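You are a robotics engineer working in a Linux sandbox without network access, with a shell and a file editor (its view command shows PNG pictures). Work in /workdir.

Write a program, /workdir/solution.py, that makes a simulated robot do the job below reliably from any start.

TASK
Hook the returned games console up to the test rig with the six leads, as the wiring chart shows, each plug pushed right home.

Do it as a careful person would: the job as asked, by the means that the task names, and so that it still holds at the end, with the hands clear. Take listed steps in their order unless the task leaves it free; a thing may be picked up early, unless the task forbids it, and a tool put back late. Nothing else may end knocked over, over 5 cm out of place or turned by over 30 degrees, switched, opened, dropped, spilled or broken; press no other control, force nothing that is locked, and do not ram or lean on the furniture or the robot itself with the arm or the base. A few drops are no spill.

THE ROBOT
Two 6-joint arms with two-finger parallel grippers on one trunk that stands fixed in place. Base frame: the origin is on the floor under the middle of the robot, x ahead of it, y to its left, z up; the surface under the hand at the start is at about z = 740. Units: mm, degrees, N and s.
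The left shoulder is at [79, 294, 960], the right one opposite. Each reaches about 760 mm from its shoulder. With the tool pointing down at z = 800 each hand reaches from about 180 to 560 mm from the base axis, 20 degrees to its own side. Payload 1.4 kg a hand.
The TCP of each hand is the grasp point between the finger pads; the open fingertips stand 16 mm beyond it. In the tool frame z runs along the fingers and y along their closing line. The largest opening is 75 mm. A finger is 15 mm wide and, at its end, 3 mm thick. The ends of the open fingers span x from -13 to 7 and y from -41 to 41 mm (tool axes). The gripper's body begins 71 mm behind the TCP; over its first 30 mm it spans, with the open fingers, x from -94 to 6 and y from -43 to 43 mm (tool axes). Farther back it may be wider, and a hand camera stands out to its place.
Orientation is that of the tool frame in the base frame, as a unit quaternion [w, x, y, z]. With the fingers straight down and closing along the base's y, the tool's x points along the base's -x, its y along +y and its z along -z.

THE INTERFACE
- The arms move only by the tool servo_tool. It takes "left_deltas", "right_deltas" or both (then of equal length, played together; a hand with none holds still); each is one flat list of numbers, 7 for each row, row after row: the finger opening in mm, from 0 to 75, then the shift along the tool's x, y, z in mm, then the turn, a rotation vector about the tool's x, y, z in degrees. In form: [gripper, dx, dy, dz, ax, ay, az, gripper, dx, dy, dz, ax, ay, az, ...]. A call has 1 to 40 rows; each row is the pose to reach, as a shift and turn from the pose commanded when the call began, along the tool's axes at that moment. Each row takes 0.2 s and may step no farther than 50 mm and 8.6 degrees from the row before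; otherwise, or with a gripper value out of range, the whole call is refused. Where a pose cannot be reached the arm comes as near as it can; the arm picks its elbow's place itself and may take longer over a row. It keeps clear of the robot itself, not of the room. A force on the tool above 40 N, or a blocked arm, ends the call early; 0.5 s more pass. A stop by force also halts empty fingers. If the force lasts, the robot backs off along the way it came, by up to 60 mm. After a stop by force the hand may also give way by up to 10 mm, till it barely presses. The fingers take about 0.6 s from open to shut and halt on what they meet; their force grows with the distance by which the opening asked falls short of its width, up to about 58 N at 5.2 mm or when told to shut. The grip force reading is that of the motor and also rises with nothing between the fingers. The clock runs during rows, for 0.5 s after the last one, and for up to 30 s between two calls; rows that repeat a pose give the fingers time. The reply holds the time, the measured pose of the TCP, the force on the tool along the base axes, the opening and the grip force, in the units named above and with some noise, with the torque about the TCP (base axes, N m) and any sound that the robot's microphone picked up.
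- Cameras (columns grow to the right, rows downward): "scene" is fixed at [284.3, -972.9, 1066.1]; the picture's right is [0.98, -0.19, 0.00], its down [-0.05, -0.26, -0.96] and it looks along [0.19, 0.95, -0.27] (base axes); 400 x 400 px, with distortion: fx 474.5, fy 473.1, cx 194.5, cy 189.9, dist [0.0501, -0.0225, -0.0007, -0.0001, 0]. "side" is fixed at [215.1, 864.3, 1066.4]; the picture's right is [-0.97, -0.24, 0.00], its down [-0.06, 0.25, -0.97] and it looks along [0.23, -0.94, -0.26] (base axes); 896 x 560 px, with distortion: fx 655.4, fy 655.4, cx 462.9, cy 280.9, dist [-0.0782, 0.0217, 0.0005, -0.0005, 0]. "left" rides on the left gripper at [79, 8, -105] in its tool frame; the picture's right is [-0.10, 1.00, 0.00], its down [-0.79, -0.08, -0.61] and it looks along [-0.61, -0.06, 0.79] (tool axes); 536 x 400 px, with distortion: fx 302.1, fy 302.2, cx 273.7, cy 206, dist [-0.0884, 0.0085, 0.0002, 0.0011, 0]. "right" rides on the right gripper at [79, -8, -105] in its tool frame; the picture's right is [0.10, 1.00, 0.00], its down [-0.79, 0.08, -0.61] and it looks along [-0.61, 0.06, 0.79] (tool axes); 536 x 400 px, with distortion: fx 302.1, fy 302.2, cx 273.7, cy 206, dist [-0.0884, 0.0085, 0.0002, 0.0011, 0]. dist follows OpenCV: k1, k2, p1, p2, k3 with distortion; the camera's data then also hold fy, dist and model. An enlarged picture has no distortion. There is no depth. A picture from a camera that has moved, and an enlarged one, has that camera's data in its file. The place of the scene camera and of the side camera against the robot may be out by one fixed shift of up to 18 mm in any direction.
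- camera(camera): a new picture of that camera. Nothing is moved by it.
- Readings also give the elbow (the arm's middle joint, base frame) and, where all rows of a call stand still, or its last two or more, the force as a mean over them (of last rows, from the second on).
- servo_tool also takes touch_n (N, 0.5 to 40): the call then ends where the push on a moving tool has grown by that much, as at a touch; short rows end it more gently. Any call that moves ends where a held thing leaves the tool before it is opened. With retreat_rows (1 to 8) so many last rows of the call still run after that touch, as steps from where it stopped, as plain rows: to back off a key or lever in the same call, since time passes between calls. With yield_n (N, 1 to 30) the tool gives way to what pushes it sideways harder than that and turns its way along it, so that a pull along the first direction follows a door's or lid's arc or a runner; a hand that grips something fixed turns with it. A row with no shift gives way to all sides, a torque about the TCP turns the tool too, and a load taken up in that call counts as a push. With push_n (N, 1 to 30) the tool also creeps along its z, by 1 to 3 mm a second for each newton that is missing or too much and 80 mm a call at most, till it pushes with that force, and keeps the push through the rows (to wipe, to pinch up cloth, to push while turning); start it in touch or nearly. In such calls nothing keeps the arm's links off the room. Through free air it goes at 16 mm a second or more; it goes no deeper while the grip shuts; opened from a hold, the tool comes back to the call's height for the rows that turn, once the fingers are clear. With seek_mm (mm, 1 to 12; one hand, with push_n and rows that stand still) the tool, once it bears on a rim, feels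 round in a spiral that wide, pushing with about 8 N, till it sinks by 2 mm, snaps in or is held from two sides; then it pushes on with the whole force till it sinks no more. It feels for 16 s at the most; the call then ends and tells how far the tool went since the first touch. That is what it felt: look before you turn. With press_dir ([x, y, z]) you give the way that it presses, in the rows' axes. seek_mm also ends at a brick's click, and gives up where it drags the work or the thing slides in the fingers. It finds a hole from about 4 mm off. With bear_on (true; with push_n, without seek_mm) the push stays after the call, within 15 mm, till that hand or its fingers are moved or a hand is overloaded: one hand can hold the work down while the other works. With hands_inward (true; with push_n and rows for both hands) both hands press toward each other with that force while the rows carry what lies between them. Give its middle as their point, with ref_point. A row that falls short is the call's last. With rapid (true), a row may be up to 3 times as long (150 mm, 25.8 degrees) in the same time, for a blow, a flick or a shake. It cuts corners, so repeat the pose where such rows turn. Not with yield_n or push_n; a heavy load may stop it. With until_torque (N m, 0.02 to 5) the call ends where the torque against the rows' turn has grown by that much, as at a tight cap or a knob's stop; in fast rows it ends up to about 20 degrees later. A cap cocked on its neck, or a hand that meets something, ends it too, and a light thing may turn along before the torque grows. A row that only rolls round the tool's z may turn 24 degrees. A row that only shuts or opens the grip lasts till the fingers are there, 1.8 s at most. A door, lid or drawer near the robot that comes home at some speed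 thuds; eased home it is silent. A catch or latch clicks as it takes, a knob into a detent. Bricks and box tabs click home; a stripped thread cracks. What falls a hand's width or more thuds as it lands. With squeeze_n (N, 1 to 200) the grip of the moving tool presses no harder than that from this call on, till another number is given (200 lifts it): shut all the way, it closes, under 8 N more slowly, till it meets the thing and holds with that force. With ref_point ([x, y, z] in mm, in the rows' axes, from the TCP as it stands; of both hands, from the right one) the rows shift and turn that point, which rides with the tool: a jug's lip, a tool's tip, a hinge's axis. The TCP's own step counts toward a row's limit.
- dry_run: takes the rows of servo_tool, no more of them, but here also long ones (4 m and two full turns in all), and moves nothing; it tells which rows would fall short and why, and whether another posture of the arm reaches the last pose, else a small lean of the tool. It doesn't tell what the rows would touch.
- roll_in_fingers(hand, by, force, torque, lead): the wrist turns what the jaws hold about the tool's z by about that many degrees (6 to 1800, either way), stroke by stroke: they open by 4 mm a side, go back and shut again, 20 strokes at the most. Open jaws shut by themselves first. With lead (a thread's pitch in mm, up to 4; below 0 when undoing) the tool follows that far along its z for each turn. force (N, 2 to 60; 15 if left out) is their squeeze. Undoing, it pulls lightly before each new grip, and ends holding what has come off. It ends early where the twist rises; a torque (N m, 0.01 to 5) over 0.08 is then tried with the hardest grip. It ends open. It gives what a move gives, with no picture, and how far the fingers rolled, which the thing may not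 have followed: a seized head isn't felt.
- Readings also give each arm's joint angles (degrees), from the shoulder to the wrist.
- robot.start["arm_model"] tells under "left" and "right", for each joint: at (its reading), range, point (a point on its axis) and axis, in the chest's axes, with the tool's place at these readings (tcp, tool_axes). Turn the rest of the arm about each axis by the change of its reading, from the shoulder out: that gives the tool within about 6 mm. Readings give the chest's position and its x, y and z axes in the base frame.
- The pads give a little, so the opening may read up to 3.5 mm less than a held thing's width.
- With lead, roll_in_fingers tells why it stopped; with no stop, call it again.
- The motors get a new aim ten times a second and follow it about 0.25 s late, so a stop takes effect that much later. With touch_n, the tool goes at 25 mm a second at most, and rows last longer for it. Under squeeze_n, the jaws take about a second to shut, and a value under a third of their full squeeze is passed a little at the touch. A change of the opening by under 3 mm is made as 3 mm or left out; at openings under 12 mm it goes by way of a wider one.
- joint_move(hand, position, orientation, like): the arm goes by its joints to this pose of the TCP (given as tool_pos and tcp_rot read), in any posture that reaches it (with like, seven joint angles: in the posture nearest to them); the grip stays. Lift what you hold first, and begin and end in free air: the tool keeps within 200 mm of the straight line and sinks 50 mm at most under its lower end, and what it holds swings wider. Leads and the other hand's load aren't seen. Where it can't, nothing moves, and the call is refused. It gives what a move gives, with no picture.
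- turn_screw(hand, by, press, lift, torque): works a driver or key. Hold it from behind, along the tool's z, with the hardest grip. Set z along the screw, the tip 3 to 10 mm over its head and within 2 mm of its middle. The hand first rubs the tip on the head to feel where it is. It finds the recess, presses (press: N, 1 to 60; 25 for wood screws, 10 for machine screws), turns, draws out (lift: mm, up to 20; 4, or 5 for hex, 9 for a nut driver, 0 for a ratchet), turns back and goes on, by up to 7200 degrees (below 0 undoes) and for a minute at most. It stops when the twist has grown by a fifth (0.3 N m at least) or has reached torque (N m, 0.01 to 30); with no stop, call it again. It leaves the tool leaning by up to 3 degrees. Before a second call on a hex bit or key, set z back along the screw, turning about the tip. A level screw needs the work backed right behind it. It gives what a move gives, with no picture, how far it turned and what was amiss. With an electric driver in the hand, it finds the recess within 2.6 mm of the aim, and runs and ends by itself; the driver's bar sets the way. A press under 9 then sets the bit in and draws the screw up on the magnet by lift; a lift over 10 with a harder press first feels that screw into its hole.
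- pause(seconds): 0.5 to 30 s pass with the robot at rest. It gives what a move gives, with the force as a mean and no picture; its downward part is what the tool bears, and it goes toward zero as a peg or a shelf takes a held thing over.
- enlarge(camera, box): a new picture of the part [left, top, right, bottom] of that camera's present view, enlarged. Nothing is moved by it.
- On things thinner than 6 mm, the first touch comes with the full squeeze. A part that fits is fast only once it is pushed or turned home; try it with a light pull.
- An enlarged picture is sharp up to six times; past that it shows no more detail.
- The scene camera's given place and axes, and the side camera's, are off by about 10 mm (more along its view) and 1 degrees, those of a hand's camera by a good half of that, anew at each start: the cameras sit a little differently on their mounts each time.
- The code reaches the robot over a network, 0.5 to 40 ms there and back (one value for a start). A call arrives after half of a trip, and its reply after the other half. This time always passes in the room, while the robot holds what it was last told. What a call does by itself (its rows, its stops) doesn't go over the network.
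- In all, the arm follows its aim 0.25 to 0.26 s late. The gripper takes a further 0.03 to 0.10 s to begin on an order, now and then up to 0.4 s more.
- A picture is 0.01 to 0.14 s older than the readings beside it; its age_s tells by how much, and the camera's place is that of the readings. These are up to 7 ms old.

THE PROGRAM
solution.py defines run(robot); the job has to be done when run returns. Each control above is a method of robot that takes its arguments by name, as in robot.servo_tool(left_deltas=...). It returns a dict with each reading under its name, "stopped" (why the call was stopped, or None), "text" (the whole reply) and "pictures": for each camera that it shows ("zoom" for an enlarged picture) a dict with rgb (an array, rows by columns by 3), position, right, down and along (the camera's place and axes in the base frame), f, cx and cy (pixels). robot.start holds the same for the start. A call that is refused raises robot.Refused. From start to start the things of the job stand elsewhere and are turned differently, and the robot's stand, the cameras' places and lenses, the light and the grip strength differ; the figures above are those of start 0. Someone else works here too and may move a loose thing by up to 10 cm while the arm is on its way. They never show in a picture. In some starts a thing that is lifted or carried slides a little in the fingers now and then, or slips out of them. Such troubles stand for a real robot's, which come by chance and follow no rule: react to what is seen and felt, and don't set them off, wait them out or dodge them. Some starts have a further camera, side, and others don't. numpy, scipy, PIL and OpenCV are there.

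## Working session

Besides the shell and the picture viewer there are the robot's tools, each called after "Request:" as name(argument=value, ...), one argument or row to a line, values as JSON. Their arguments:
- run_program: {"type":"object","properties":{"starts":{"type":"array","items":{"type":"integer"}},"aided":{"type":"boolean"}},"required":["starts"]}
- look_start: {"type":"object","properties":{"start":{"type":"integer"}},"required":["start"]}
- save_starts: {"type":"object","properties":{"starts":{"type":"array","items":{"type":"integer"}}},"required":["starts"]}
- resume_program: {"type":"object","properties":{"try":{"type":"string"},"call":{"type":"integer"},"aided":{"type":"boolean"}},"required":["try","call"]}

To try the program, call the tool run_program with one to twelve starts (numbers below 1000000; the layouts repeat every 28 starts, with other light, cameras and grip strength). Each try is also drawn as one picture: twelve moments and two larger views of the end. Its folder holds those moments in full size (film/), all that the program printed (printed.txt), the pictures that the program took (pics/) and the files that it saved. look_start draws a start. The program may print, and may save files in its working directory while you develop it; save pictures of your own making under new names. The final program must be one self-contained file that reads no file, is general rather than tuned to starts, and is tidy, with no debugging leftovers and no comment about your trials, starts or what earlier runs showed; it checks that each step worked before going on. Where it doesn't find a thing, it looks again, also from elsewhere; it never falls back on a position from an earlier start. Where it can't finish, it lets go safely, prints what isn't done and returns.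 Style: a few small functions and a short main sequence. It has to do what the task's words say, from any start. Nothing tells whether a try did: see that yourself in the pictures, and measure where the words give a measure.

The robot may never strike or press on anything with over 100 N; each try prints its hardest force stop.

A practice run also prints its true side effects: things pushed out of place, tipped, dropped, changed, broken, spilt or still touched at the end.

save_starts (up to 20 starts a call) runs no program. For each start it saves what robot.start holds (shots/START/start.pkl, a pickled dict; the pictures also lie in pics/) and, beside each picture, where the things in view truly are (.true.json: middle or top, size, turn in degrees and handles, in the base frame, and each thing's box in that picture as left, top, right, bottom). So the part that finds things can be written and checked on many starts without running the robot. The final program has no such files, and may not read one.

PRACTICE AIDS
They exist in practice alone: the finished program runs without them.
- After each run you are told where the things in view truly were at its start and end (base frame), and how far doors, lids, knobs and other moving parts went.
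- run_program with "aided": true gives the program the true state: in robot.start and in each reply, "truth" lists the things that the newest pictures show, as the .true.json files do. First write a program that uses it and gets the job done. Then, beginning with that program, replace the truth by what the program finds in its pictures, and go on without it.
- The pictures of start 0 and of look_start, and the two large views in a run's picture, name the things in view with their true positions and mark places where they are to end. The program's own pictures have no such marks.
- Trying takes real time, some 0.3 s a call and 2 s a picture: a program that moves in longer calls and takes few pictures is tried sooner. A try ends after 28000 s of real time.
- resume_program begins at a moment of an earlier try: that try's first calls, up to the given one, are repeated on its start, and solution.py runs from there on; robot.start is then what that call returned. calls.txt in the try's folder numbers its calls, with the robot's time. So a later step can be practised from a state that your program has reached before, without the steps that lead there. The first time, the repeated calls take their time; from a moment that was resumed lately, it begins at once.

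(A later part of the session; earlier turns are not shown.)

```bash
cd /workdir; cat src/c_face.py src/d_plug.py
```

```text
# ---------------------------------------------------------------- the boxes' faces

def draw_socket(socket):
    """How a socket looks with its label and plate: 10 pixels to the mm, the hole at column 400 and row 300."""
    tile = np.full((700, 800), 190 if socket.face == "console" else 80 if socket.light_label else 150, np.uint8)
    if socket.face == "rig":
        tile[300 - 124:300 + 125, 400 - 191:400 + 192] = 200
    half = np.round(np.array(socket.lead.hole) * 5).astype(int)
    if len(half) == 1:
        cv2.circle(tile, (400, 300), int(half[0]), 60, -1)
    else:
        tile[300 - half[1]:301 + half[1], 400 - half[0]:401 + half[0]] = 60
    ink = Image.new("L", tile.shape[::-1])
    widths = [10 * LETTER_WIDTH.get(letter, 8.5) for letter in socket.label]
    for letter, left, width in zip(socket.label, 397 - sum(widths) / 2 + np.cumsum([0] + widths), widths):
        ImageDraw.Draw(ink).text((left + width / 2, 541), letter, 255, ImageFont.load_default(110), "ms", stroke_width=3)
    return np.float32(tile + np.asarray(ink) / 255 * ((200.0 if socket.light_label else 50.0) - tile))


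TILES = {socket: draw_socket(socket) for socket in SOCKETS}


def marks(socket):
    """Patches by which a socket is known, as (y, z, half width, half height) from its hole."""
    half = sum(LETTER_WIDTH.get(letter, 8.5) for letter in socket.label) / 2
    found = [(0, 0, socket.lead.hole[0] / 2 + 3, socket.lead.hole[-1] / 2 + 3)]
    found += [(y, -20, 7, 6) for y in np.linspace(4 - half, half - 4, int(half / 4.2) + 1)]
    if socket.face == "rig":
        found += [(17 * i, 10 * k, 6, 5) for i in (-1, 1) for k in (-1, 1)]
    return found


def masked_match(image, seen, patch):
    """The correlation of a patch with the seen part of an image at each shift."""
    def slide(a, b):
        return cv2.matchTemplate(a, b, cv2.TM_CCORR)

    m = seen.astype(np.float32)
    image, patch, ones = (image - image.mean()) * m, patch - patch.mean(), np.ones_like(patch)
    n = slide(m, ones) + 1e-3
    a, b = slide(image, ones), slide(m, patch)
    image_spread = np.maximum(slide(image * image, ones) - a * a / n, 0) + 2 * n
    patch_spread = np.maximum(slide(m, patch * patch) - b * b / n, 1e-3)
    enough = (n > 0.55 * patch.size) & (patch_spread > 0.55 * (patch * patch).sum())
    return np.where(enough, (slide(image, patch) - a * b / n) / np.sqrt(image_spread * patch_spread), -1)


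def match_mark(view, frame, socket, mark, reach, step):
    """How far from its supposed place on the face a socket's mark is seen, and how like it is, or None."""
    def ticks(middle, half):
        return middle - step * np.arange(-round(half / step), round(half / step) + 1)

    y, z, wide, high = mark
    ys, zs = grid(ticks(y, wide + reach), ticks(z, high + reach))
    colours, seen = view.sample(view.pixel(apply(frame, np.stack([0 * ys, ys, zs], -1))))
    if seen.sum() * step ** 2 < 2 * wide * high:
        return None
    us, vs = grid(400 - 10 * ticks(y, wide), 300 - 10 * ticks(z, high))
    blur = 10 * max(0.9 / view.scale(frame[:3, 3]), 0.6 * step)
    patch = cv2.remap(cv2.GaussianBlur(TILES[socket], (0, 0), min(blur, 15)), np.float32(us), np.float32(vs), 1)
    score = masked_match(cv2.GaussianBlur(colours[..., 1], (0, 0), 0.5), seen, patch)
    row, col = np.unravel_index(score.argmax(), score.shape)
    near = score[row - 1:row + 2, col - 1:col + 2]
    if score[row, col] < 0.62 or near.shape != (3, 3) or near.min() < 0:
        return None
    peak = [0.5 * (a - c) / (a - 2 * b + c - 1e-9) for a, b, c in (near[1], near[:, 1])]
    return *(step * (np.array(score.shape[::-1]) // 2 - (col, row) - peak)), score[row, col]


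def agreeing(matches, slack):
    """The best set of matches that one shift, with a slight turn and scale, explains."""
    own = matches[:, 0] + 1j * matches[:, 1]
    seen = own + matches[:, 2] + 1j * matches[:, 3]
    apart, seen_apart = own - own[:, None], seen - seen[:, None]
    stretch = (seen_apart + 1e-6) / (apart + 1e-6)
    fits = abs(stretch[..., None] * apart[:, None] - seen_apart[:, None]) < slack + 0.02 * abs(apart[:, None])
    fits = (fits & (abs(stretch - 1) < 0.08 * slack)[..., None]).reshape(-1, len(own))
    return matches[fits[(fits @ (matches[:, 4] - 0.5)).argmax()]]


def fit_socket(view, socket, prior, spread, reach):
    """A socket's pose within reach of the prior, by all the marks on its face, and how many of them agree."""
    frame = prior
    for reach, step in ((reach, 0.6), (min(reach, 6), 0.5), (2, 0.3)):
        found = [(other.y - socket.y + mark[0], mark[1], *match)
                 for other in SOCKETS if other.face == socket.face for mark in marks(other)
                 if (match := match_mark(view, frame @ pose((0, other.y - socket.y, 0)), other, mark, reach, step))]
        if len(found) < 2:
            return prior, 0
        used = agreeing(np.array(found), 3 * step)
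        own = np.c_[-0.5 * (used[:, 1] == 0), used[:, :2]]
        pixels = view.pixel(apply(frame, np.c_[np.zeros(len(used)), used[:, :2] + used[:, 2:4]]))
        noise = view.scale(apply(frame, own.mean(0))) * step * np.where(used[:, 1] == -20, 1.1, 0.35)
        frame, misses = solve_pose(view, frame, prior, spread, own.repeat(2, 0), pixels.repeat(2, 0),
                                   np.tile(np.eye(2), (len(used), 1)), noise.repeat(2))
    return frame, (misses.reshape(-1, 2).max(1) < 3).sum()

# ---------------------------------------------------------------- plugs

ROUNDING = 1.5  # of a body's edges
RIM = 0.2  # the shaded rim by which a body looks smaller than it is


def corners(low, high):
    return np.array(list(itertools.product(*zip(low, high))), float)


def body_corners(lead, margin=0.0, tip=0.0, boot=0.0):
    length, width, height = lead.body
    high = np.array([tip, width / 2, height / 2]) + margin
    return corners(np.array([-length - boot, -width / 2, -height / 2]) - margin, high)


def silhouette(view, plug, solid, rounding):
    """Points round a box with rounded edges as the view sees it, with their outward normals, in the plug's frame."""
    ring = solid[cv2.convexHull(np.float32(view.pixel(apply(plug, solid))), returnPoints=False).ravel()]
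    sides, sight = np.roll(ring, -1, 0) - ring, apply(np.linalg.inv(plug), view.eye) - ring
    outward = unit(np.cross(sides, sight))
    outward *= np.sign((outward * (ring - solid.mean(0))).sum(1))[:, None]
    points, normals = [], []
    for start, side, normal, before, ray in zip(ring, sides, outward, np.roll(outward, 1, 0), sight):
        shares = np.linspace(0, 1, int(np.clip(np.linalg.norm(np.cross(side, unit(ray))), 2, 14)))
        points += [start] + [start + share * side for share in shares]
        normals += [unit(normal + before)] + [normal] * len(shares)
    return np.array(points) + rounding * np.array(normals), np.array(normals)


def outline(view, lead, plug):
    """The part of the body's silhouette that the cable's boot doesn't hide."""
    points, normals = silhouette(view, plug, body_corners(lead, -ROUNDING), ROUNDING - RIM)
    boot = apply(plug, np.outer(np.arange(1, 16), [-1, 0, 0]) + [-lead.body[0], 0, 0])
    apart = np.linalg.norm(view.pixel(apply(plug, points))[:, None] - view.pixel(boot), axis=2).min(1)
    free = apart > 4 * view.scale(boot[0])
    return points[free], normals[free]


def tip_outline(view, lead, plug):
    """The part of the tip's silhouette that the body doesn't hide."""
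    half = np.array([lead.hole[0], lead.hole[-1]]) / 2 - 1.3
    points, normals = silhouette(view, plug, corners((0, *-half), (lead.tip - 0.5, *half)), 0.5)
    body = cv2.convexHull(np.float32(view.pixel(apply(plug, body_corners(lead, 0.5)))))
    free = [cv2.pointPolygonTest(body, pixel.tolist(), False) < 0 for pixel in view.pixel(apply(plug, points))]
    return points[free], normals[free]


def likeness(rgb, lead, bench):
    """From 0 to 1, how much these colours are like the lead's; bench is the colour of the lit bench."""
    r, g, b = np.moveaxis(np.log((rgb + 6) / (bench + 6)), -1, 0)
    tint = np.maximum(np.maximum(r, g), b) - np.minimum(np.minimum(r, g), b)
    grey = np.clip(2 - tint / 0.2, 0, 1)
    return np.clip({"red": (r - g - 0.5 * abs(g - b)) / 0.5, "green": (g - np.maximum(r, b)) / 0.25,
                    "blue": (np.minimum(b - r, 2 * (b - g))) / 0.5, "yellow": (np.minimum(r, g) - b - 0.1) / 0.6,
                    "black": grey * (-g - 0.45) / 0.45, "white": grey * (g - 0.03) / 0.25}[lead.name], 0, 1)


def edge_strengths(view, lead, bench, pixels, normals, steps):
    """How much like the plug's border the picture is at each of the steps along each normal."""
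    spots = pixels[:, None] + steps[:, None] * normals[:, None]
    (inner, seen), (outer, seen_too) = (view.sample(spots + 1.2 * k * normals[:, None]) for k in (-1, 1))
    change = np.linalg.norm((inner - outer) / (inner + outer + 30), axis=-1)
    drop = likeness(inner, lead, bench) - likeness(outer, lead, bench)
    return change, np.tanh(change / 0.08) * (0.6 + drop) * (seen & seen_too)


def fit_plug(view, lead, prior, spread, tries, bench):
    """The pose of a plug in a view and the share of its outline that is seen there.

    Of the tries, each a step from the prior, those whose outlines lie best on the picture's edges are refined.
    """
    def projected(plug, points, normals):
        pixels = view.pixel(apply(plug, points))
        return pixels, unit(view.pixel(apply(plug, points + 0.1 * normals)) - pixels)

    def support(plug, shape, slack):
        if len(shape[0]) == 0:
            return 0.0, 0.0
        steps = np.linspace(-slack, slack, 5) * scale
        change, strength = edge_strengths(view, lead, bench, *projected(plug, *shape), steps)
        return np.tanh(change / 0.08).max(1).mean(), strength.max(1).mean()

    def score(plug, body, tip, slack):
        strain = np.square(offset(prior, plug) / spread).sum()
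        return support(plug, body, slack)[1] + 0.015 * len(tip[0]) ** 0.8 * support(plug, tip, 0.7)[0] - 0.012 * strain

    def refined(plug):
        for reach in (1.6, 1.0, 0.6, 0.5):
            points, normals = outline(view, lead, plug)
            pixels, normals = projected(plug, points, normals)
            steps = np.arange(-1, 1, 0.5 / max(reach * scale, 2.5)) * max(reach * scale, 2.5)
            change, strength = edge_strengths(view, lead, bench, pixels, normals, steps)
            best = (strength * np.sqrt(change) * (1 - 0.4 * (steps / steps[0]) ** 2)).argmax(1)
            at = np.arange(len(best)), best
            weight = np.maximum(change - 0.6 * change[at][:, None], 0) * (abs(steps - steps[best][:, None]) < 2)
            pixels = pixels + normals * (weight @ steps / (weight.sum(1) + 1e-9))[:, None]
            good = strength[at] > 0.15
            plug, misses = solve_pose(view, plug, prior, np.divide(spread, 3), points[good], pixels[good],
                                      normals[good], max(0.15 * scale, 0.4))
        seen = max(view.sample(pixels[None])[1].sum(), 0.4 * len(pixels))
        share = np.minimum(strength[at][good] / 0.6, 1)[misses < 2].sum() / seen
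        return score(plug, outline(view, lead, plug), tip_outline(view, lead, plug), 0.25), plug, share

    scale = view.scale(prior[:3, 3])
    shapes = outline(view, lead, prior), tip_outline(view, lead, prior)
    scores = np.array([score(moved(prior, step), *shapes, 0.7) for step in tries])
    fits = []
    while len(fits) < 5 and scores.max() > -9:
        step = tries[scores.argmax()]
        fits.append(refined(moved(prior, step)))
        scores[np.linalg.norm((tries - step) * (1, 1, 1, 0, 0.4, 0.3), axis=1) < 3.2] = -9
    return max(fits, key=lambda fit: fit[0])[1:]
```

```bash
cd /workdir; cat src/d_spot.py src/f_find.py harness.py; cat lg.sh sm.py; ls runs | tail; ls runs/028* | head -30
```

```text
def spot_plugs(view, lead):
    """The places on the bench that look like a plug of this lead with its cable behind it, as (score, pose)."""
    def along(us, vs):
        """The likeness on these lines of each try, as an array of tries by us by vs."""
        spots = np.complex64(tries[:, None, None] + ways[:, None, None] * np.add.outer(us, 1j * np.array(vs)) / step)
        flat = spots.reshape(len(tries), -1)
        return cv2.remap(like, flat.real.copy(), flat.imag.copy(), cv2.INTER_LINEAR).reshape(spots.shape)

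    step, (length, width, height) = 1.5, lead.body
    xs, ys = grid(np.arange(150, 600, step), view.eye[1] + np.arange(-260, 260, step))
    points = np.stack([xs, ys, np.full_like(xs, BENCH + height / 2)], -1)
    colours, seen = view.sample(view.pixel(points))
    colours[~seen] = np.median(colours[seen], 0)
    like = np.float32(likeness(colours, lead, np.float32(cv2.medianBlur(np.uint8(colours), 41))) * seen)
    blobs = cv2.GaussianBlur(like, (0, 0), 4 / step) - cv2.GaussianBlur(like, (0, 0), 14 / step)
    found = []
    for row, col in np.argwhere((blobs > 0.15) & (blobs == cv2.dilate(blobs, np.ones((19, 19))))):
        shifts = np.add.outer(np.arange(-10, 11, 2) + length / 2, [-2j, 0, 2j]).ravel()
        ways = np.repeat(np.exp(1j * np.radians(np.arange(0, 360, 5))), len(shifts))
        tries = col + 1j * row + ways * np.resize(shifts, len(ways)) / step
        lengthwise = np.linspace(2 - length, -2, 10)
        body = along(lengthwise, [2 - width / 2, 0, width / 2 - 2]).mean(1).min(1)
        sides = along(lengthwise, [-width / 2 - 8, width / 2 + 8]).mean(1).max(1)
        ahead = along(np.arange(lead.tip + 7, lead.tip + 20, 3), [-3, 0, 3]).max(2).mean(1)
        rear = along(-length - np.arange(8, 32, 3), [-9, -3, -1.5, 0, 1.5, 3, 9])
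        shoulders = rear[..., [0, -1]].max(2).mean(1)
        cable = rear[..., 1:-1].max(2).mean(1) - shoulders
        scores = (body - np.max([sides, ahead, shoulders], 0)) * (0.5 + 0.5 * np.clip(2 * cable, 0, 1)) + 0.1 * cable
        k = scores.argmax()
        plug = pose(points[0, 0] + step * np.array([tries[k].real, tries[k].imag, 0]), (0, 0, np.angle(ways[k], True)))
        if scores[k] > 0.25 and view.sample(view.pixel(apply(plug, body_corners(lead, 1, 6, 10)))[None])[1].all():
            found.append((scores[k], plug))
    return sorted(found, key=lambda spot: -spot[0])


def cable_behind(view, lead, plug):
    """By how much it looks more like the lead's cable behind a plug's body than in front of it."""
    def cable(xs, ys):
        colours, seen = view.sample(view.pixel(apply(plug, np.stack([xs, ys, 0 * xs - 1], -1))))
        return (likeness(colours, lead, np.median(colours, (0, 1))) * seen)[abs(ys[:, 0]) < 6].max(0).mean()

    xs, ys = grid(range(15, 28, 2), range(-15, 16))
    return cable(-lead.body[0] - xs, ys) - cable(xs, ys)


# ---------------------------------------------------------------- finding things

def park(hand):
    hand.travel(tool_at((330, hand.sign * 480, 900)), may_stop=True)


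def look_from(hand, point, tilt):
    """A view with the open hand at a point, leaning forward by the tilt or as much more as the arm needs."""
    for tool in (tool_at(point, 0, tilt + more) for more in range(0, 30, 4)):
        if hand.can_reach(tool):
            hand.travel(tool, may_stop=True)
            break
    return hand.look()


def squared(view, seen):
    """Where the hand would have to go to reach the origin of a frame that is seen turned, though it stands square."""
    return view.tool[:3, 3] + (seen[:3, 3] - view.tool[:3, 3]) @ seen[:3, :3]


def note_face(hand, view, socket, seen):
    """Keep the place of the middle of a socket's face, and the turn with which this hand sees it."""
    hand.faces[socket.face] = squared(view, seen) - (0, socket.y, 0)
    hand.turns[socket.face] = pose(-seen[:3, 3]) @ seen


def search_socket(view, socket, guess):
    """The best fit of a socket near the guess or beside it, and the number of marks that agree with it."""
    best = guess, 0
    for y, x in ((0, 0), *itertools.product((-35, 35, -70, 70, -105, 105, -140, 140), (0,)), (0, -45), (0, 45)):
        fit = fit_socket(view, socket, guess @ pose((x, y, 0)), (20, 40, 12, 4, 4, 5), 24)
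        best = max(best, fit, key=lambda fit: fit[1])
        if best[1] >= 20:
            break
    return best


def find_face(hand, name, guess):
    """Find the rig's or the console's face round about a guess at its middle.  Tells whether it was found."""
    socket = sorted((socket for socket in SOCKETS if socket.face == name), key=lambda s: -hand.sign * s.y)[1]
    guess = guess + (0, socket.y, 0)
    for x, y in ((-115, -40), (-125, -130), (-125, 60), (-160, -80), (-95, 10)):
        view = look_from(hand, (guess[0] + x, guess[1] + hand.sign * y, 847), 20)
        seen, count = search_socket(view, socket, pose(guess))
        say(name, 'face', offset(np.eye(4), seen), count)  # DEV
        if count >= 15:
            note_face(hand, view, socket, seen)
            return True
    return False


def room_before_boxes(hand, points):
    """How far each of these points lies in front of the boxes."""
    console, rig = hand.faces["console"], hand.faces["rig"]
    limit = np.where(abs(points[..., 1] - rig[1]) < 475, rig[0], 999)
    return np.where(abs(points[..., 1] - console[1]) < 160, console[0], limit) - points[..., 0]


def survey(hand, shift=0):
    """Views of the bench on this hand's side, set right by the turn with which the hand sees the boxes."""
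    ys = [hand.sign * max(hand.sign * hand.faces["rig"][1] + y + 2 * shift, y / 2 - 25) for y in (440, 255, 70)]
    views = [look_from(hand, (310 + shift, y, 915), -10) for y in ys[::-1]]
    views += [look_from(hand, (425 + shift, y, 905), 11) for y in ys]
    for view in views:
        view.camera = pose(view.tool[:3, 3]) @ hand.turns["rig"].T @ pose(-view.tool[:3, 3]) @ view.camera
    return views


def may_be_loose(hand, lead, plug, ports):
    """Whether a plug that is seen there would be neither on a box nor in one of the ports."""
    middle = apply(plug, (-lead.body[0] / 2, 0, 0))
    plugged = abs(heading(plug)) < 35 and any(np.linalg.norm((middle - port)[:2]) < 55 for port in ports)
    return room_before_boxes(hand, middle) > -12 and not plugged


def loose_plugs(hand, views, lead, ports=()):
    """The likely places of the lead's loose plugs, the likeliest first."""
    found = []
    for score, plug in sorted((spot for view in views for spot in spot_plugs(view, lead)), key=lambda s: -s[0]):
        same = [spot for spot in found if np.linalg.norm(spot[1][:3, 3] - plug[:3, 3]) < 50]
        if same:
            same[0][0] += 0.3 * score * (same[0][1][:3, 0] @ plug[:3, 0] > 0.8)
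        elif may_be_loose(hand, lead, plug, ports):
            found.append([score * (1 if room_before_boxes(hand, plug[:3, 3]) > 14 else 0.5), plug])
    found.sort(key=lambda spot: (abs(spot[1][1, 3] - hand.faces["rig"][1]) > 550, -spot[0]))
    say(lead.name, [(round(float(s), 2), *np.r_[p[:2, 3], heading(p)].astype(int).tolist()) for s, p in found[:4]])  # DEV
    return [plug for _, plug in found]


def both_ends(lead, plugs):
    """The ends of a lead that lies stretched out: the likeliest of these plugs, and the one that goes with it."""
    if not plugs:
        return []
    length = lead.cable + 2 * lead.body[0] + 20
    opposite = plugs[0] @ pose((-length, 0, 0), (0, 0, 180))
    others = [plug for plug in plugs if plug[:3, 0] @ opposite[:3, 0] > 0.5
              and -70 < np.linalg.norm(plug[:3, 3] - plugs[0][:3, 3]) - length < 35]
    return [plugs[0], (others + [opposite])[0]]


# ================================================================ dev harness
import sys, pickle, copy, traceback, time as _time
np.set_printoptions(precision=1, suppress=True, linewidth=200)
def _pack(r):
    r = dict(r); r['pictures'] = {k: dict(p, rgb=cv2.imencode('.png', p['rgb'], [cv2.IMWRITE_PNG_COMPRESSION, 1])[1].tobytes()) for k, p in r.get('pictures', {}).items()}
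    return r
def _unpack(r):
    r = dict(r); r['pictures'] = {k: dict(p, rgb=cv2.imdecode(np.frombuffer(p['rgb'], np.uint8), 1)) for k, p in r.get('pictures', {}).items()}
    return r
def load_rec(path):
    out = []
    with open(path + '/rec.pkl', 'rb') as f:
        while True:
            try: out.append(pickle.load(f))
            except EOFError: return out
class EndOfRecord(BaseException): pass
class FakeRefused(Exception): pass
BUDGET = 1250
class Proxy:
    def __init__(self, robot, replay=None, save=True):
        self.r = robot; self.n = 0; self.i = 0; self.old = []; self.truth = {}; self.info = {}; self.t = 0
        self.Refused = robot.Refused if robot else FakeRefused
        self.f = open('rec.pkl', 'wb') if save else None
        if replay:
            rec = load_rec(replay[0]); self.old = [e for e in rec[1:] if e[0] <= replay[1]]; first = rec[0]; self.start = _unpack(first[3])
        else:
            self.start = robot.start; first = (0, 'start', {}, _pack(robot.start))
        self.put(first)
    def put(self, e):
        if self.f: pickle.dump(e, self.f); self.f.flush()
    def __getattr__(self, name):
        def call(**kw):
            if self.i < len(self.old):
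                e = self.old[self.i]; self.i += 1; self.n = e[0]
                assert e[1] == name, ('replay differs', e[0], e[1], name)
                self.put(e)
                if isinstance(e[3], str): raise self.Refused(e[3])
                r = _unpack(e[3])
            else:
                if self.r is None: raise EndOfRecord()
                self.n += 1
                if self.n > BUDGET: say('seated? budget'); raise SystemExit
                try: r = getattr(self.r, name)(**kw)
                except self.Refused as x:
                    self.put((self.n, name, kw, str(x))); print('REFUSED', name, x); raise
                self.put((self.n, name, kw, _pack(r)))
            self.last = r; self.t = r.get('time', self.t)
            return r
        return call
    @property
    def live(self): return self.i >= len(self.old)
_main = run
PX = None
def say(*a):
    print('[%d %.0fs]' % (PX.n, PX.t), *[round(float(x), 2) if isinstance(x, (float, np.floating)) else x for x in a])
def plugs_true(reply, name):
    t = reply.get('truth'); t = t['things'] if isinstance(t, dict) else t or []
    return [(np.array(x['centre']), x.get('yaw', 0) + 90, x.get('tilt')) for x in t if x['name'] == name + ' plug']
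def run(robot):
    global PX
    PX = Proxy(robot, globals().get('REPLAY'))
    try: _main(PX)
    except SystemExit: pass
    except Exception: print(traceback.format_exc())
_say = say
_LOG = []
def say(*a):
    line = '[%d %.0fs] ' % (PX.n, PX.t) + ' '.join(str(round(float(x), 2)) if isinstance(x, (float, np.floating)) else str(x) for x in a)
    line = ' '.join(line.replace('array(', '').replace('np.float64', '').split()).replace('[ ', '[')
    _LOG.append(line)
    if PX.f:
        with open('log.txt', 'a') as f: f.write(line + '\n')
    if not PX.f and globals().get('LOUD') or 'seated' in line: print(line)

class suppress:
    def __init__(self, kind): self.kind = kind
    def __enter__(self): pass
    def __exit__(self, t, v, tb):
        if t and issubclass(t, self.kind):
            say('FAILED', tb.tb_frame.f_code.co_name, v); return True
# lg.sh run start pattern
grep -E "$3" runs/$(printf %03d $1)_start$2/log.txt | sed -E 's/ [0-9]+s\]/]/; s/\[\[/T[/; s/\]\)\]/]/; s/, +/ /g; s/\.([] ])/\1/g; s/stopped in //; s/; the commanded.*//; s/ False//' | cut -c1-${4:-110}
"""sm.py run [starts]: one line per job"""
import sys,re,glob
run=int(sys.argv[1]); dirs=[f'runs/{run:03d}_start{s}' for s in sys.argv[2:]] or sorted(glob.glob(f'runs/{run:03d}_start*'),key=lambda d:int(d.split('start')[1]))
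for d in dirs:
    out=[];last=None
    for l in open(d+'/log.txt'):
        m=re.match(r'\[(\d+) \d+s\] (.*)',l); n,t=m.groups()
        if t.startswith('=='): w=t.split('[')[0].split()[1:]; out.append(f'|{n} '+(w[0][:3]+'.' if w[0] not in('again','room') else w[0].upper()+'.')+''.join(w[1:])); 
        elif t.startswith('PECK'): out.append('p')
        elif t.startswith('PUSH'): out.append(t.split()[1]+('!' if 'True' in t else ''))
        elif t.startswith('CROWDED'): out.append('CROWD:'+t[8:22])
        elif t.startswith('FAILED'):
            k='F:'+t.split()[1][:4]+':'+' '.join(t.split()[2:])[:24]
            if out and out[-1].rstrip('+').endswith(k): out[-1]+='+'
            else: out.append(f'({n}){k}')
        elif 'UNKNOWN' in t: out.append('?'+''.join(t.split()[1:-2]))
        elif t.startswith('seated'): out.append('<'+t+'>')
    print(d[5:],' '.join(out)[:1500],'\n')
028_start32
028_start35
028_start37
028_start39
028_start41
028_start45
028_start46
028_start49
028_start50
028_start53
runs/028_start30:
calls.txt
film.png
log.txt
printed.txt
solution.py

runs/028_start31:
calls.txt
film.png
log.txt
printed.txt
solution.py

runs/028_start32:
calls.txt
film.png
log.txt
printed.txt
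solution.py

runs/028_start35:
calls.txt
film.png
log.txt
printed.txt
solution.py

runs/028_start37:
calls.txt
```

```bash
cd /workdir; python3 sm.py 28; df -h /workdir | tail -1
```

```text
028_start30 (73)F:find:what lies there isn't th (73)F:find:the plug is out of reach (76)F:find:what lies there isn't th |81 bla.DCIN p 15! (135)F:find:what lies there isn't th |140 bla.DCOUT CROWD:there is no ro (177)F:find:no plug is seen there (181)F:find:what lies there isn't th |186 bla.DCOUT p p p p p p p p (317)F:conn:the plug doesn't go in (340)F:find:what lies there isn't th+ |348 bla.DCOUT p 15 21! |417 gre.AUDIOIN p 15 21! |480 gre.AUDIO p 15! |557 red.VIDEO (571)F:conn:the socket isn't to be s |596 red.VIDEO p 15! |660 red.VIDEOIN CROWD:something is i (670)F:conn:the hand is held back (693)F:find:the hand is held back (693)F:conn:no loose plug is to be s (716)F:find:the hand is held back (720)F:find:what lies there isn't th (720)F:conn:no loose plug is to be s (742)F:find:the hand is held back (742)F:conn:no loose plug is to be s |767 whi.USB1 p 15 21 27! |840 whi.DRIVE p 15! |902 blu.USB2 p p 15! |971 blu.STICK p 15! |1044 yel.NET p 15! |1096 yel.NETIN p 15! <seated 11> (1175)F:find:the hand is held back (1179)F:find:no plug is seen there (1179)F:conn:no loose plug is to be s (1205)F:find:the hand is held back (1205)F:conn:no loose plug is to be s (1228)F:find:the hand is held back (1228)F:conn:no loose plug is to be s <seated? budget> 

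028_start31 |50 ROOM.white |87 gre.AUDIO p 15! |159 gre.AUDIOIN CROWD:something is i |200 gre.AUDIOIN p 15 21! |266 red.VIDEO p 15! |327 red.VIDEOIN p 15! |392 bla.DCOUT p 15! |457 bla.DCIN p 15! |499 AGAIN.DCIN1.49 15 21 27 33 |532 AGAIN.DCIN11.87 15 21 27 33 |569 AGAIN.DCIN8.09 15 21 27 33 39 |616 AGAIN.DCIN11.11 15 21 27 33 39 |691 blu.USB2 p 15 21! |749 blu.STICK p 15! |816 whi.USB1 p 15 21! |873 whi.DRIVE CROWD:something is i |913 whi.DRIVE p 15 21! |980 yel.NET p 15 21! |1048 yel.NETIN CROWD:something is i |1091 yel.NETIN p p p 15! <seated 11> |1188 AGAIN.DCIN9.11 15 21 27 33 39 |1237 AGAIN.DCIN11.13 <seated? budget> 

028_start32 |76 gre.AUDIO p 15 21! |144 gre.AUDIOIN p 15 21! |212 red.VIDEO p 15 21! |279 red.VIDEOIN p 15! |320 AGAIN.VIDEO1.33 15 21 27 33 39 |391 whi.USB1 CROWD:something is i |431 whi.USB1 p p 15 21! |503 whi.DRIVE CROWD:something is i |544 whi.DRIVE CROWD:something is i |585 whi.DRIVE p 15! |647 blu.USB2 p 15! |699 blu.STICK p 15 21! |764 yel.NETIN p 15! |819 yel.NET p 15 21! |889 bla.DCOUT CROWD:there is no ro (893)F:conn:what lies there isn't th |916 bla.DCOUT p p p 15 21 p 15 21 (989)F:conn:the plug doesn't go in (1012)F:find:what lies there isn't th (1012)F:find:the plug is out of reach |1017 bla.DCIN p 15! |1080 bla.DCOUT p 15! <seated 12> |1133 AGAIN.VIDEO-0.29 15 |1158 AGAIN.VIDEO5.75 15 21 27 33 39 |1201 AGAIN.VIDEO7.43 15 21 27 33 39 <seated? budget> 

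028_start35 |50 ROOM.yellow |87 gre.AUDIO CROWD:something is i |130 gre.AUDIO CROWD:something is i |172 gre.AUDIO CROWD:something is i |215 gre.AUDIO CROWD:something is i |255 gre.AUDIO CROWD:something is i |295 gre.AUDIO CROWD:something is i |340 red.VIDEO p 15 21! |396 red.VIDEOIN CROWD:something is i |437 red.VIDEOIN CROWD:something is i |479 red.VIDEOIN p 15! |542 bla.DCIN CROWD:something is i |582 bla.DCIN CROWD:something is i |623 bla.DCIN CROWD:something is i |664 bla.DCIN CROWD:something is i |704 bla.DCIN p 15! |756 bla.DCOUT p 15! |811 blu.USB2 p 15! |863 blu.STICK p 15! |926 whi.USB1 CROWD:something is i |968 whi.USB1 p 15 21! |1028 whi.DRIVE p 15! |1091 yel.NET p 15 21! |1147 yel.NETIN p 15 21! <seated 10> |1216 gre.AUDIO CROWD:something is i <seated? budget> 

028_start37 |73 gre.AUDIOIN p 15! |146 gre.AUDIO p 15! (221)F:find:what lies there isn't th |226 red.VIDEOIN CROWD:there is no ro (261)F:find:what lies there isn't th |266 red.VIDEOIN CROWD:there is no ro |303 red.VIDEO CROWD:there is no ro |342 red.VIDEO p 15 21 p p p p p p p (488)F:conn:the plug doesn't go in (511)F:find:no plug is seen there |516 red.VIDEOIN p 15! |577 red.VIDEO (588)F:conn:the plug has slipped (613)F:find:the hand is held back+ (622)F:find:what lies there isn't th+ (625)F:conn:no loose plug is to be s (647)F:find:the hand is held back+ (656)F:find:what lies there isn't th (659)F:find:no plug is seen there (659)F:conn:no loose plug is to be s (681)F:find:the hand is held back (685)F:find:no plug is seen there++ (691)F:conn:no loose plug is to be s (713)F:find:the hand is held back+ (722)F:find:what lies there isn't th+ (725)F:conn:no loose plug is to be s (747)F:find:the hand is held back+ (756)F:find:no plug is seen there (759)F:find:what lies there isn't th (759)F:conn:no loose plug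 is to be s (781)F:find:the hand is held back (785)F:find:no plug is seen there (788)F:find:what lies there isn't th (791)F:find:no plug is seen there (791)F:conn:no loose plug is to be s |819 blu.USB2 p 15 p 15 (881)F:conn:the plug doesn't go in (904)F:find:no plug is seen there (908)F:find:the hand is held back+ (917)F:find:no plug is seen there (917)F:conn:no loose plug is to be s (939)F:find:the hand is held back+ (948)F:find:what lies there isn't th (951)F:find:no plug is seen there  

028_start39 |50 ROOM.red |87 gre.AUDIO p 15! |145 gre.AUDIOIN p 15! |212 bla.DCOUT CROWD:there is no ro |250 bla.DCOUT p 15! |305 bla.DCIN CROWD:something is i |346 bla.DCIN CROWD:something is i |389 bla.DCIN p 15 21! |463 red.VIDEO p p 15 21 27! |544 red.VIDEOIN (555)F:conn:the hand is held back |580 red.VIDEOIN p 15 21! |660 yel.NET p 15! |716 yel.NETIN p 15! |788 blu.USB2 p 15! |844 blu.STICK CROWD:something is i |884 blu.STICK p 15! |945 whi.USB1 p 15 21! |1004 whi.DRIVE p 15! <seated 12> |1081 AGAIN.USB2-0.96 15 |1098 AGAIN.USB22.04 (1103)F:conn:the plug isn't squarely  |1120 AGAIN.USB27.11 15 21 27 33 39 |1172 AGAIN.USB2-0.76 15 |1202 AGAIN.USB28.41 15 21 27 33 39 <seated? budget> 

028_start41 |73 gre.AUDIO CROWD:something is i |113 gre.AUDIO p 15! |166 gre.AUDIOIN CROWD:something is i |207 gre.AUDIOIN CROWD:something is i |247 gre.AUDIOIN CROWD:something is i |287 gre.AUDIOIN CROWD:something is i |329 red.VIDEO CROWD:something is i |370 red.VIDEO p 15! |433 red.VIDEOIN CROWD:something is i |473 red.VIDEOIN p 15! |535 bla.DCOUT p 15! |591 bla.DCIN CROWD:something is i |632 bla.DCIN p 15! |669 AGAIN.DCIN2.84 15 21 27 33 |706 AGAIN.DCIN8.47 15 21 27 33 39 |754 AGAIN.DCIN0.09 15 21 |793 blu.USB2 p 15 21! |855 blu.STICK p p 15! |929 yel.NETIN p 15! |993 yel.NET p 15 21! |1065 whi.DRIVE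 p p p p 15 21 27 (1163)F:conn:the hand is held back (1188)F:find:the hand is held back (1192)F:find:what lies there isn't th (1195)F:find:no plug is seen there (1195)F:conn:no loose plug is to be s (1217)F:find:the hand is held back+ (1226)F:find:no plug is seen there (1229)F:find:what lies there isn't th (1229)F:conn:no loose plug is to be s <seated? budget> 

028_start45 |73 whi.USB1 p 15! |130 whi.DRIVE p 15! |196 red.VIDEO p 15 21! |265 red.VIDEOIN p 15 21! |332 bla.DCIN p 15! |393 bla.DCOUT p 15! |455 blu.USB2 CROWD:something is i |497 blu.USB2 (500)F:conn:the hand is held back |524 blu.USB2 CROWD:something is i (534)F:conn:the hand is held back (557)F:find:the hand is held back+ (562)F:conn:no loose plug is to be s (585)F:find:the hand is held back+ (590)F:conn:no loose plug is to be s (613)F:find:the hand is held back++ (627)F:find:what lies there isn't th (627)F:conn:no loose plug is to be s (650)F:find:the hand is held back+ (655)F:conn:no loose plug is to be s (678)F:find:the hand is held back+ (683)F:conn:no loose plug is to be s (706)F:find:the hand is held back+ (711)F:conn:no loose plug is to be s (734)F:find:the hand is held back+ (739)F:conn:no loose plug is to be s (762)F:find:the hand is held back+ (767)F:conn:no loose plug is to be s (790)F:find:the hand is held back+ (795)F:conn:no loose plug is to be s |820 gre.AUDIO p 15! |876 gre.AUDIOIN p 15! <seated 8> |935 AGAIN.DCIN0.48 15 |955 AGAIN.DCIN8.8 (963)F:conn:the plug isn't squarely  |982 AGAIN.DCIN7.46 15 21 27 33 39 |1039 AGAIN.DCIN3.82 15 21 27 33 |1088 AGAIN.DCIN1.23 (1093)F:conn:the plug isn't squarely  |1109 AGAIN.DCIN9.75 15 21 27 33 39 (1182)F:find:the hand is held back+ (1191)F:find:no plug is seen there (1191)F:conn:no loose plug is to be s (1213)F:find:the hand is held back+ (1222)F:find:no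 plug is seen there (1222)F:conn:no loose plug is to be s (1243)F:find:no  

028_start46 |73 gre.AUDIO p 15 21! |130 gre.AUDIOIN p 15 21! |201 red.VIDEO p 15! |257 red.VIDEOIN CROWD:something is i |298 red.VIDEOIN CROWD:something is i |339 red.VIDEOIN CROWD:something is i |380 red.VIDEOIN p 15! |441 bla.DCIN p 15 21! |500 bla.DCOUT p 15! |565 blu.USB2 p 15 21! |626 blu.STICK p 15! (694)F:find:what lies there isn't th |699 whi.DRIVE p 15 21! |759 whi.USB1 p 15 21! |830 yel.NETIN p 15 21! |891 yel.NET (904)F:conn:the socket isn't to be s (928)F:find:the hand is held back (932)F:find:no plug is seen there+ (935)F:conn:no loose plug is to be s (957)F:find:the hand is held back (961)F:find:no plug is seen there (961)F:conn:no loose plug is to be s (983)F:find:the hand is held back (987)F:find:no plug is seen there (987)F:conn:no loose plug is to be s (1009)F:find:the hand is held back (1013)F:find:no plug is seen there+ (1016)F:conn:no loose plug is to be s <seated 11> (1074)F:find:the hand is held back (1078)F:find:no plug is seen there (1078)F:conn:no loose plug is to be s (1100)F:find:the hand is held back (1100)F:conn:no loose plug is to be s (1123)F:find:the hand is held back (1123)F:conn:no loose plug is to be s (1146)F:find:the hand is held back (1150)F:find:no plug is seen there (1150)F:conn:no loose plug is to be s (1172)F:find:the hand is held back (1176)F:find:no plug is seen there (1176)F:conn:no loose plug is to be s (1198)F:find:the hand is held back (1202)F:find:no plug is seen there (1202)F:conn:no loose plug is to be s <seated 11> <seated? budget> 

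028_start49 |73 gre.AUDIO p 15! |139 gre.AUDIOIN p p p p p p p p (230)F:conn:the plug doesn't go in |255 gre.AUDIOIN CROWD:the plug isn't (268)F:conn:no plug is seen there (291)F:find:no plug is seen there+++ (301)F:conn:no loose plug is to be s (322)F:find:no plug is seen there++ (331)F:find:what lies there isn't th (331)F:conn:no loose plug is to be s (352)F:find:no plug is seen there+++ (361)F:conn:no loose plug is to be s |385 red.VIDEO p 15 21! |444 red.VIDEOIN p 15! (501)F:find:what lies there isn't th |506 bla.DCIN p 15! |569 bla.DCOUT p 15! |632 whi.USB1 p 15! |693 whi.DRIVE p 15 21! |768 blu.USB2 p 15! |833 blu.STICK p 15! |893 yel.NETIN p 15 21! |955 yel.NET p 15! <seated 11> |1021 gre.AUDIOIN p 15! |1094 AGAIN.USB20.05 15 |1114 AGAIN.USB22.26 (1121)F:conn:the plug isn't squarely  |1129 AGAIN.USB20.94 (1136)F:conn:the plug isn't squarely  |1153 AGAIN.USB20.1 (1158)F:conn:the plug isn't squarely  |1168 AGAIN.USB2-0.48 (1173)F:conn:the plug isn't squarely  |1190 AGAIN.USB2-0.99 (1195)F:conn:the plug isn't squarely  <seated 11> |1235 AGAIN.USB11.04 (1240)F:conn:the plug isn't squarely  |1245 AGAIN.USB12.63 <seated? budget> 

028_start50 |73 whi.USB1 p 15! |136 whi.DRIVE CROWD:something is i |177 whi.DRIVE p (228)F:conn:the arm was stopped |234 AGAIN.USB12.63 15 21 |255 AGAIN.USB16.1 15 21 27 33 39 |296 AGAIN.USB14.62 15 21 27 33 39 |358 blu.USB2 p 15 21! |436 blu.STICK CROWD:something is i |478 blu.STICK p p 15! |576 yel.NETIN CROWD:something is i |618 yel.NET CROWD:something is i |659 yel.NETIN p 15 21! |726 yel.NET p 15 21! |800 gre.AUDIOIN p 15 21! |870 gre.AUDIO p 15 21! |942 red.VIDEO p 15! |1009 red.VIDEOIN p 15 21! |1084 bla.DCIN p 15! |1145 bla.DCOUT p 15! <seated 10> |1191 AGAIN.USB16.68 15 21 27 33 39 |1236 AGAIN.USB15.07 15 21 <seated? budget> 

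028_start53 |73 gre.AUDIO p 15! |139 gre.AUDIOIN p 15! |200 red.VIDEO p 15 21! |256 red.VIDEOIN p 15! |325 bla.DCOUT p 15! |379 bla.DCIN p 15 21! |453 blu.USB2 p 15 21! |510 blu.STICK p 15! |572 whi.USB1 CROWD:something is i (586)F:conn:the arm was stopped |612 whi.USB1 p p p p p p (712)F:conn:the arm was stopped (734)F:find:the arm was stopped |740 whi.DRIVE p p p p p p p p (851)F:conn:the plug doesn't go in (871)F:find:the plug is out of reach |876 whi.DRIVE p p p p p p (968)F:conn:the arm was stopped (989)F:find:the plug is out of reach |994 whi.DRIVE p p 15 21! (1063)F:find:no plug is seen there++ |1074 whi.USB1 (1085)F:conn:the hand is held back |1111 yel.NETIN p 15! |1170 yel.NET p 15! <seated 11> |1212 AGAIN.AUDIO6.41 15 21 27 33 |1246 AGAIN.AUDIO12.74 <seated? budget> 

/dev/vda        252G  2.2G   79G   3% /
```

```bash
cd /workdir; for s in 35 41 46; do echo "--- $s"; sh lg.sh 28 $s '^.{0,16}(==|hold|down|CROWD|width)' 90 | head -70; done
```

```text
--- 35
[50] == room yellow [410.9 -114.2]
[50] hold -4 (0 0 25) 79.52
[53] hold -4 (0 0 25) 83.38
[55] hold 12 (0 0 25) 85.71
[58] down -7 [-0.4 4.4 -0.5] room 85.71
[59] down 5 [-0.1 4.1 3.3] room 85.71
[60] width -15.0
[82] hold -4 (0 0 25) 59.32
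[85] hold -4 (0 0 25) 57.25
[87] == green AUDIO [429.6 54.4] -94.61
[87] hold -4 (0 0 25) 56.71
[90] down -7 [-1.4 -3.9 -3.3] room 56.71
[91] down 5 [-2 -5.1 1.2] room 56.71
[91] CROWDED something is in the fingers' way
[92] hold -4 (0 0 25) 56.71
[95] hold -4 (0 0 25) 58.68
[97] hold 12 (0 0 25) 60.88
[102] down -7 [-0.3 0.3 -0.8] room 60.88
[103] down 5 [-0.9 -0.9 1.9] room 60.88
[104] width -6.7
[125] hold -4 (0 0 25) 84.57
[128] hold -4 (0 0 25) 81.35
[130] == green AUDIO [405.1 55.8] -96.37
[130] hold -4 (0 0 25) 79.45
[135] down -7 [-3.1 -4.8 -3.7] room 79.45
[135] CROWDED something is in the fingers' way
[136] hold -4 (0 0 25) 79.45
[139] hold -4 (0 0 25) 81.28
[141] hold 22 (0 0 25) 81.93
[144] down -7 [-2.8 -4.7 -3.2] room 81.93
[145] down 5 [-2.5 -4.7 2.6] room 81.93
[146] width -9.3
[167] hold -4 (0 0 25) 94.84
[170] hold -4 (0 0 25) 90.28
[172] == green AUDIO [391.2 35.7] -101.39
[172] hold -4 (0 0 25) 89.66
[177] down -7 [-1 -4.5 -3 ] room 89.66
[178] down 5 [-1.4 -4.8 1.2] room 89.66
[178] CROWDED something is in the fingers' way
[179] hold -4 (0 0 25) 89.66
[182] hold -4 (0 0 25) 91.67
[184] hold 32 (0 0 25) 89.37
[187] down -7 [-1.5 -3.9 -1.9] room 89.37
[188] down 5 [-1 -4.5 2.8] room 89.37
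[189] width -9.9
[210] hold -4 (0 0 25) 94.48
[213] hold -4 (0 0 25) 94.49
[215] == green AUDIO [388.4 16.2] -100.72
[215] hold -4 (0 0 25) 92.64
[218] down -7 [-2.6 -6.3 -2 ] room 92.64
[218] CROWDED something is in the fingers' way
[219] hold -4 (0 0 25) 92.64
[222] hold -4 (0 0 25) 96.96
[224] hold 12 (0 0 25) 98.08
[227] down -7 [-0.4 0.1 0.6] room 98.08
[228] down 5 [-1 -1 1.8] room 98.08
[229] width -6.5
[250] hold -4 (0 0 25) 94.54
[253] hold -4 (0 0 25) 88.04
[255] == green AUDIO [398.4 1.4] -99.6
[255] hold -4 (0 0 25) 85.48
[258] down -7 [-2.3 -4.8 -3.2] room 85.48
[258] CROWDED something is in the fingers' way
[259] hold -4 (0 0 25) 85.48
[262] hold -4 (0 0 25) 89.76
[264] hold 22 (0 0 25) 88.91
[267] down -7 [-6.1 -6 -1 ] room 88.91
[268] down 5 [-6.6 -6.8 5.7] room 88.91
[269] width -9.7
[290] hold -4 (0 0 25) 93.61
--- 41
[68] hold -4 (0 0 25) 47.92
[71] hold -4 (0 0 25) 53.03
[73] == green AUDIO [442.9 79.4] -89.36
[73] hold -4 (0 0 25) 52.07
[76] down -7 [-3.4 -6.9 -3.4] room 52.07
[76] CROWDED something is in the fingers' way
[77] hold -4 (0 0 25) 52.07
[80] hold -4 (0 0 25) 56.6
[82] hold 12 (0 0 25) 60.41
[85] down -7 [-4.8 -3.6 1.1] room 60.41
[86] down 5 [-4.9 -4.5 6.9] room 60.41
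[87] width -12.0
[108] hold -4 (0 0 25) 89.13
[111] hold -4 (0 0 25) 80.35
[113] == green AUDIO [411.4 74.6] -94.91
[113] hold -4 (0 0 25) 78.45
[117] down -7 [-1.4 -4 -1.9] room 78.45
[118] down 5 [-1.3 -4.4 0.7] room 78.45
[119] width -1.0
[161] hold -4 (0 0 25) 105.33
[164] hold -4 (0 0 25) 106.12
[166] == green AUDIO IN [404.6 302.2] 76.57
[166] hold -4 (0 0 25) 105.58
[169] down -7 [0.8 4 -1.9] room 105.58
[170] down 5 [0.3 5.3 1.1] room 105.58
[170] CROWDED something is in the fingers' way
[171] hold -4 (0 0 25) 105.58
[174] hold -4 (0 0 25) 109.55
[176] hold 32 (0 0 25) 118.61
[179] down -7 [1.4 6.5 -2.1] room 118.61
[180] down 5 [1.3 6.3 2 ] room 118.61
[181] width -12.0
[202] hold -4 (0 0 25) 110.99
[205] hold -4 (0 0 25) 109.97
[207] == green AUDIO IN [398.7 303 ] 80.38
[207] hold -4 (0 0 25) 109.68
[210] down -7 [0.3 5.1 -2.4] room 109.68
[210] CROWDED something is in the fingers' way
[211] hold -4 (0 0 25) 109.68
[214] hold -4 (0 0 25) 112.73
[216] hold 12 (0 0 25) 117.77
[219] down -7 [-0.7 -3.4 2.2] room 117.77
[220] down 5 [-0.4 0.6 5.1] room 117.77
[221] width -1.0
[242] hold -4 (0 0 25) 86.14
[245] hold -4 (0 0 25) 94.39
[247] == green AUDIO IN [411.8 305.1] 82.51
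[247] hold -4 (0 0 25) 94.4
[250] down -7 [2.6 6.1 -2.8] room 94.4
[250] CROWDED something is in the fingers' way
[251] hold -4 (0 0 25) 94.4
[254] hold -4 (0 0 25) 100.94
[256] hold 22 (0 0 25) 109.17
[259] down -7 [-0.7 0.7 -0.2] room 109.17
[260] down 5 [-0.7 1.5 5.4] room 109.17
[261] width -6.3
[282] hold -4 (0 0 25) 84.91
[285] hold -4 (0 0 25) 82.79
[287] == green AUDIO IN [426.8 306.7] 79.61
[287] hold -4 (0 0 25) 82.51
[290] down -7 [0 7.3 -3 ] room 82.51
[290] CROWDED something is in the fingers' way
[291] hold -4 (0 0 25) 82.51
[294] hold -4 (0 0 25) 90.4
[296] hold 32 (0 0 25) 101.61
[300] down -7 [1.3 6.1 -2.5] room 101.61
[301] down 5 [1.8 5.8 2.2] room 101.61
[302] width -12.0
[324] hold -4 (0 0 25) 15.87
[327] hold -4 (0 0 25) 14.65
--- 46
[68] hold -4 (0 0 25) 47.1
[71] hold -4 (0 0 25) 30.48
[73] == green AUDIO [449 164.4] -96.04
[73] hold -4 (0 0 25) 31.33
[76] down -7 [-0.8 -4 -2.7] room 31.33
[77] down 5 [-0.7 -4.3 1.3] room 31.33
[78] width -0.8
[125] hold -4 (0 0 25) 107.77
[128] hold -4 (0 0 25) 108.11
[130] == green AUDIO IN [400.9 341.5] 72.93
[130] hold -4 (0 0 25) 108.3
[133] down -7 [0.6 0.7 -0.6] room 108.3
[134] down 5 [0.2 1.3 4.1] room 108.3
[135] width -0.8
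[196] hold -4 (0 0 25) 119.69
[199] hold -4 (0 0 25) 106.56
[201] == red VIDEO [373.5 8.3] -91.93
[201] hold -4 (0 0 25) 105.34
[204] down -7 [-1.1 -0.5 -0.8] room 105.34
[205] down 5 [-0.7 -1.2 0.4] room 105.34
[206] width -0.9
[252] hold -4 (0 0 25) 126.72
[255] hold -4 (0 0 25) 131.21
[257] == red VIDEO IN [374.3 456.1] 77.73
[257] hold -4 (0 0 25) 131.03
[260] down -7 [-1.5 4.5 -1.5] room 131.03
[261] down 5 [-1.8 4.9 1 ] room 131.03
[261] CROWDED something is in the fingers' way
[262] hold -4 (0 0 25) 131.03
[265] hold -4 (0 0 25) 133.22
[267] hold 22 (0 0 25) 148.81
[270] down -7 [-2.7 5.8 -2.8] room 148.81
[271] down 5 [-2.6 6.1 0.5] room 148.81
[272] width -18.4
[293] hold -4 (0 0 25) 110.18
[296] hold -4 (0 0 25) 116.84
[298] == red VIDEO IN [389.5 458.3] 78.01
[298] hold -4 (0 0 25) 116.21
[301] down -7 [-2.3 3.8 -2 ] room 116.21
[302] down 5 [-3 5.5 0.8] room 116.21
[302] CROWDED something is in the fingers' way
[303] hold -4 (0 0 25) 116.21
[306] hold -4 (0 0 25) 117.49
[308] hold 32 (0 0 25) 135.43
[311] down -7 [-2.4 5.8 -2.7] room 135.43
[312] down 5 [-3.1 6.9 1.3] room 135.43
[313] width -19.3
[334] hold -4 (0 0 25) 93.15
[337] hold -4 (0 0 25) 99.0
[339] == red VIDEO IN [407.5 461.2] 75.0
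[339] hold -4 (0 0 25) 98.64
[342] down -7 [-2.3 4.1 -2.3] room 98.64
[343] down 5 [-2.4 5 1.2] room 98.64
[343] CROWDED something is in the fingers' way
[344] hold -4 (0 0 25) 98.64
[347] hold -4 (0 0 25) 100.29
[349] hold 12 (0 0 25) 114.63
[352] down -7 [-2.8 4.5 -1.7] room 114.63
[353] down 5 [-3.1 5.6 0.5] room 114.63
[354] width -15.7
[375] hold -4 (0 0 25) 77.71
[378] hold -4 (0 0 25) 83.19
[380] == red VIDEO IN [424.5 464.6] 71.58
[380] hold -4 (0 0 25) 82.43
[383] down -7 [0.5 0 -0.2] room 82.43
[384] down 5 [0.6 0.1 1.7] room 82.43
[385] width -0.9
[436] hold -4 (0 0 25) 122.91
[439] hold -4 (0 0 25) 104.54
[441] == black DC IN [392.9 87.3] -90.72
```

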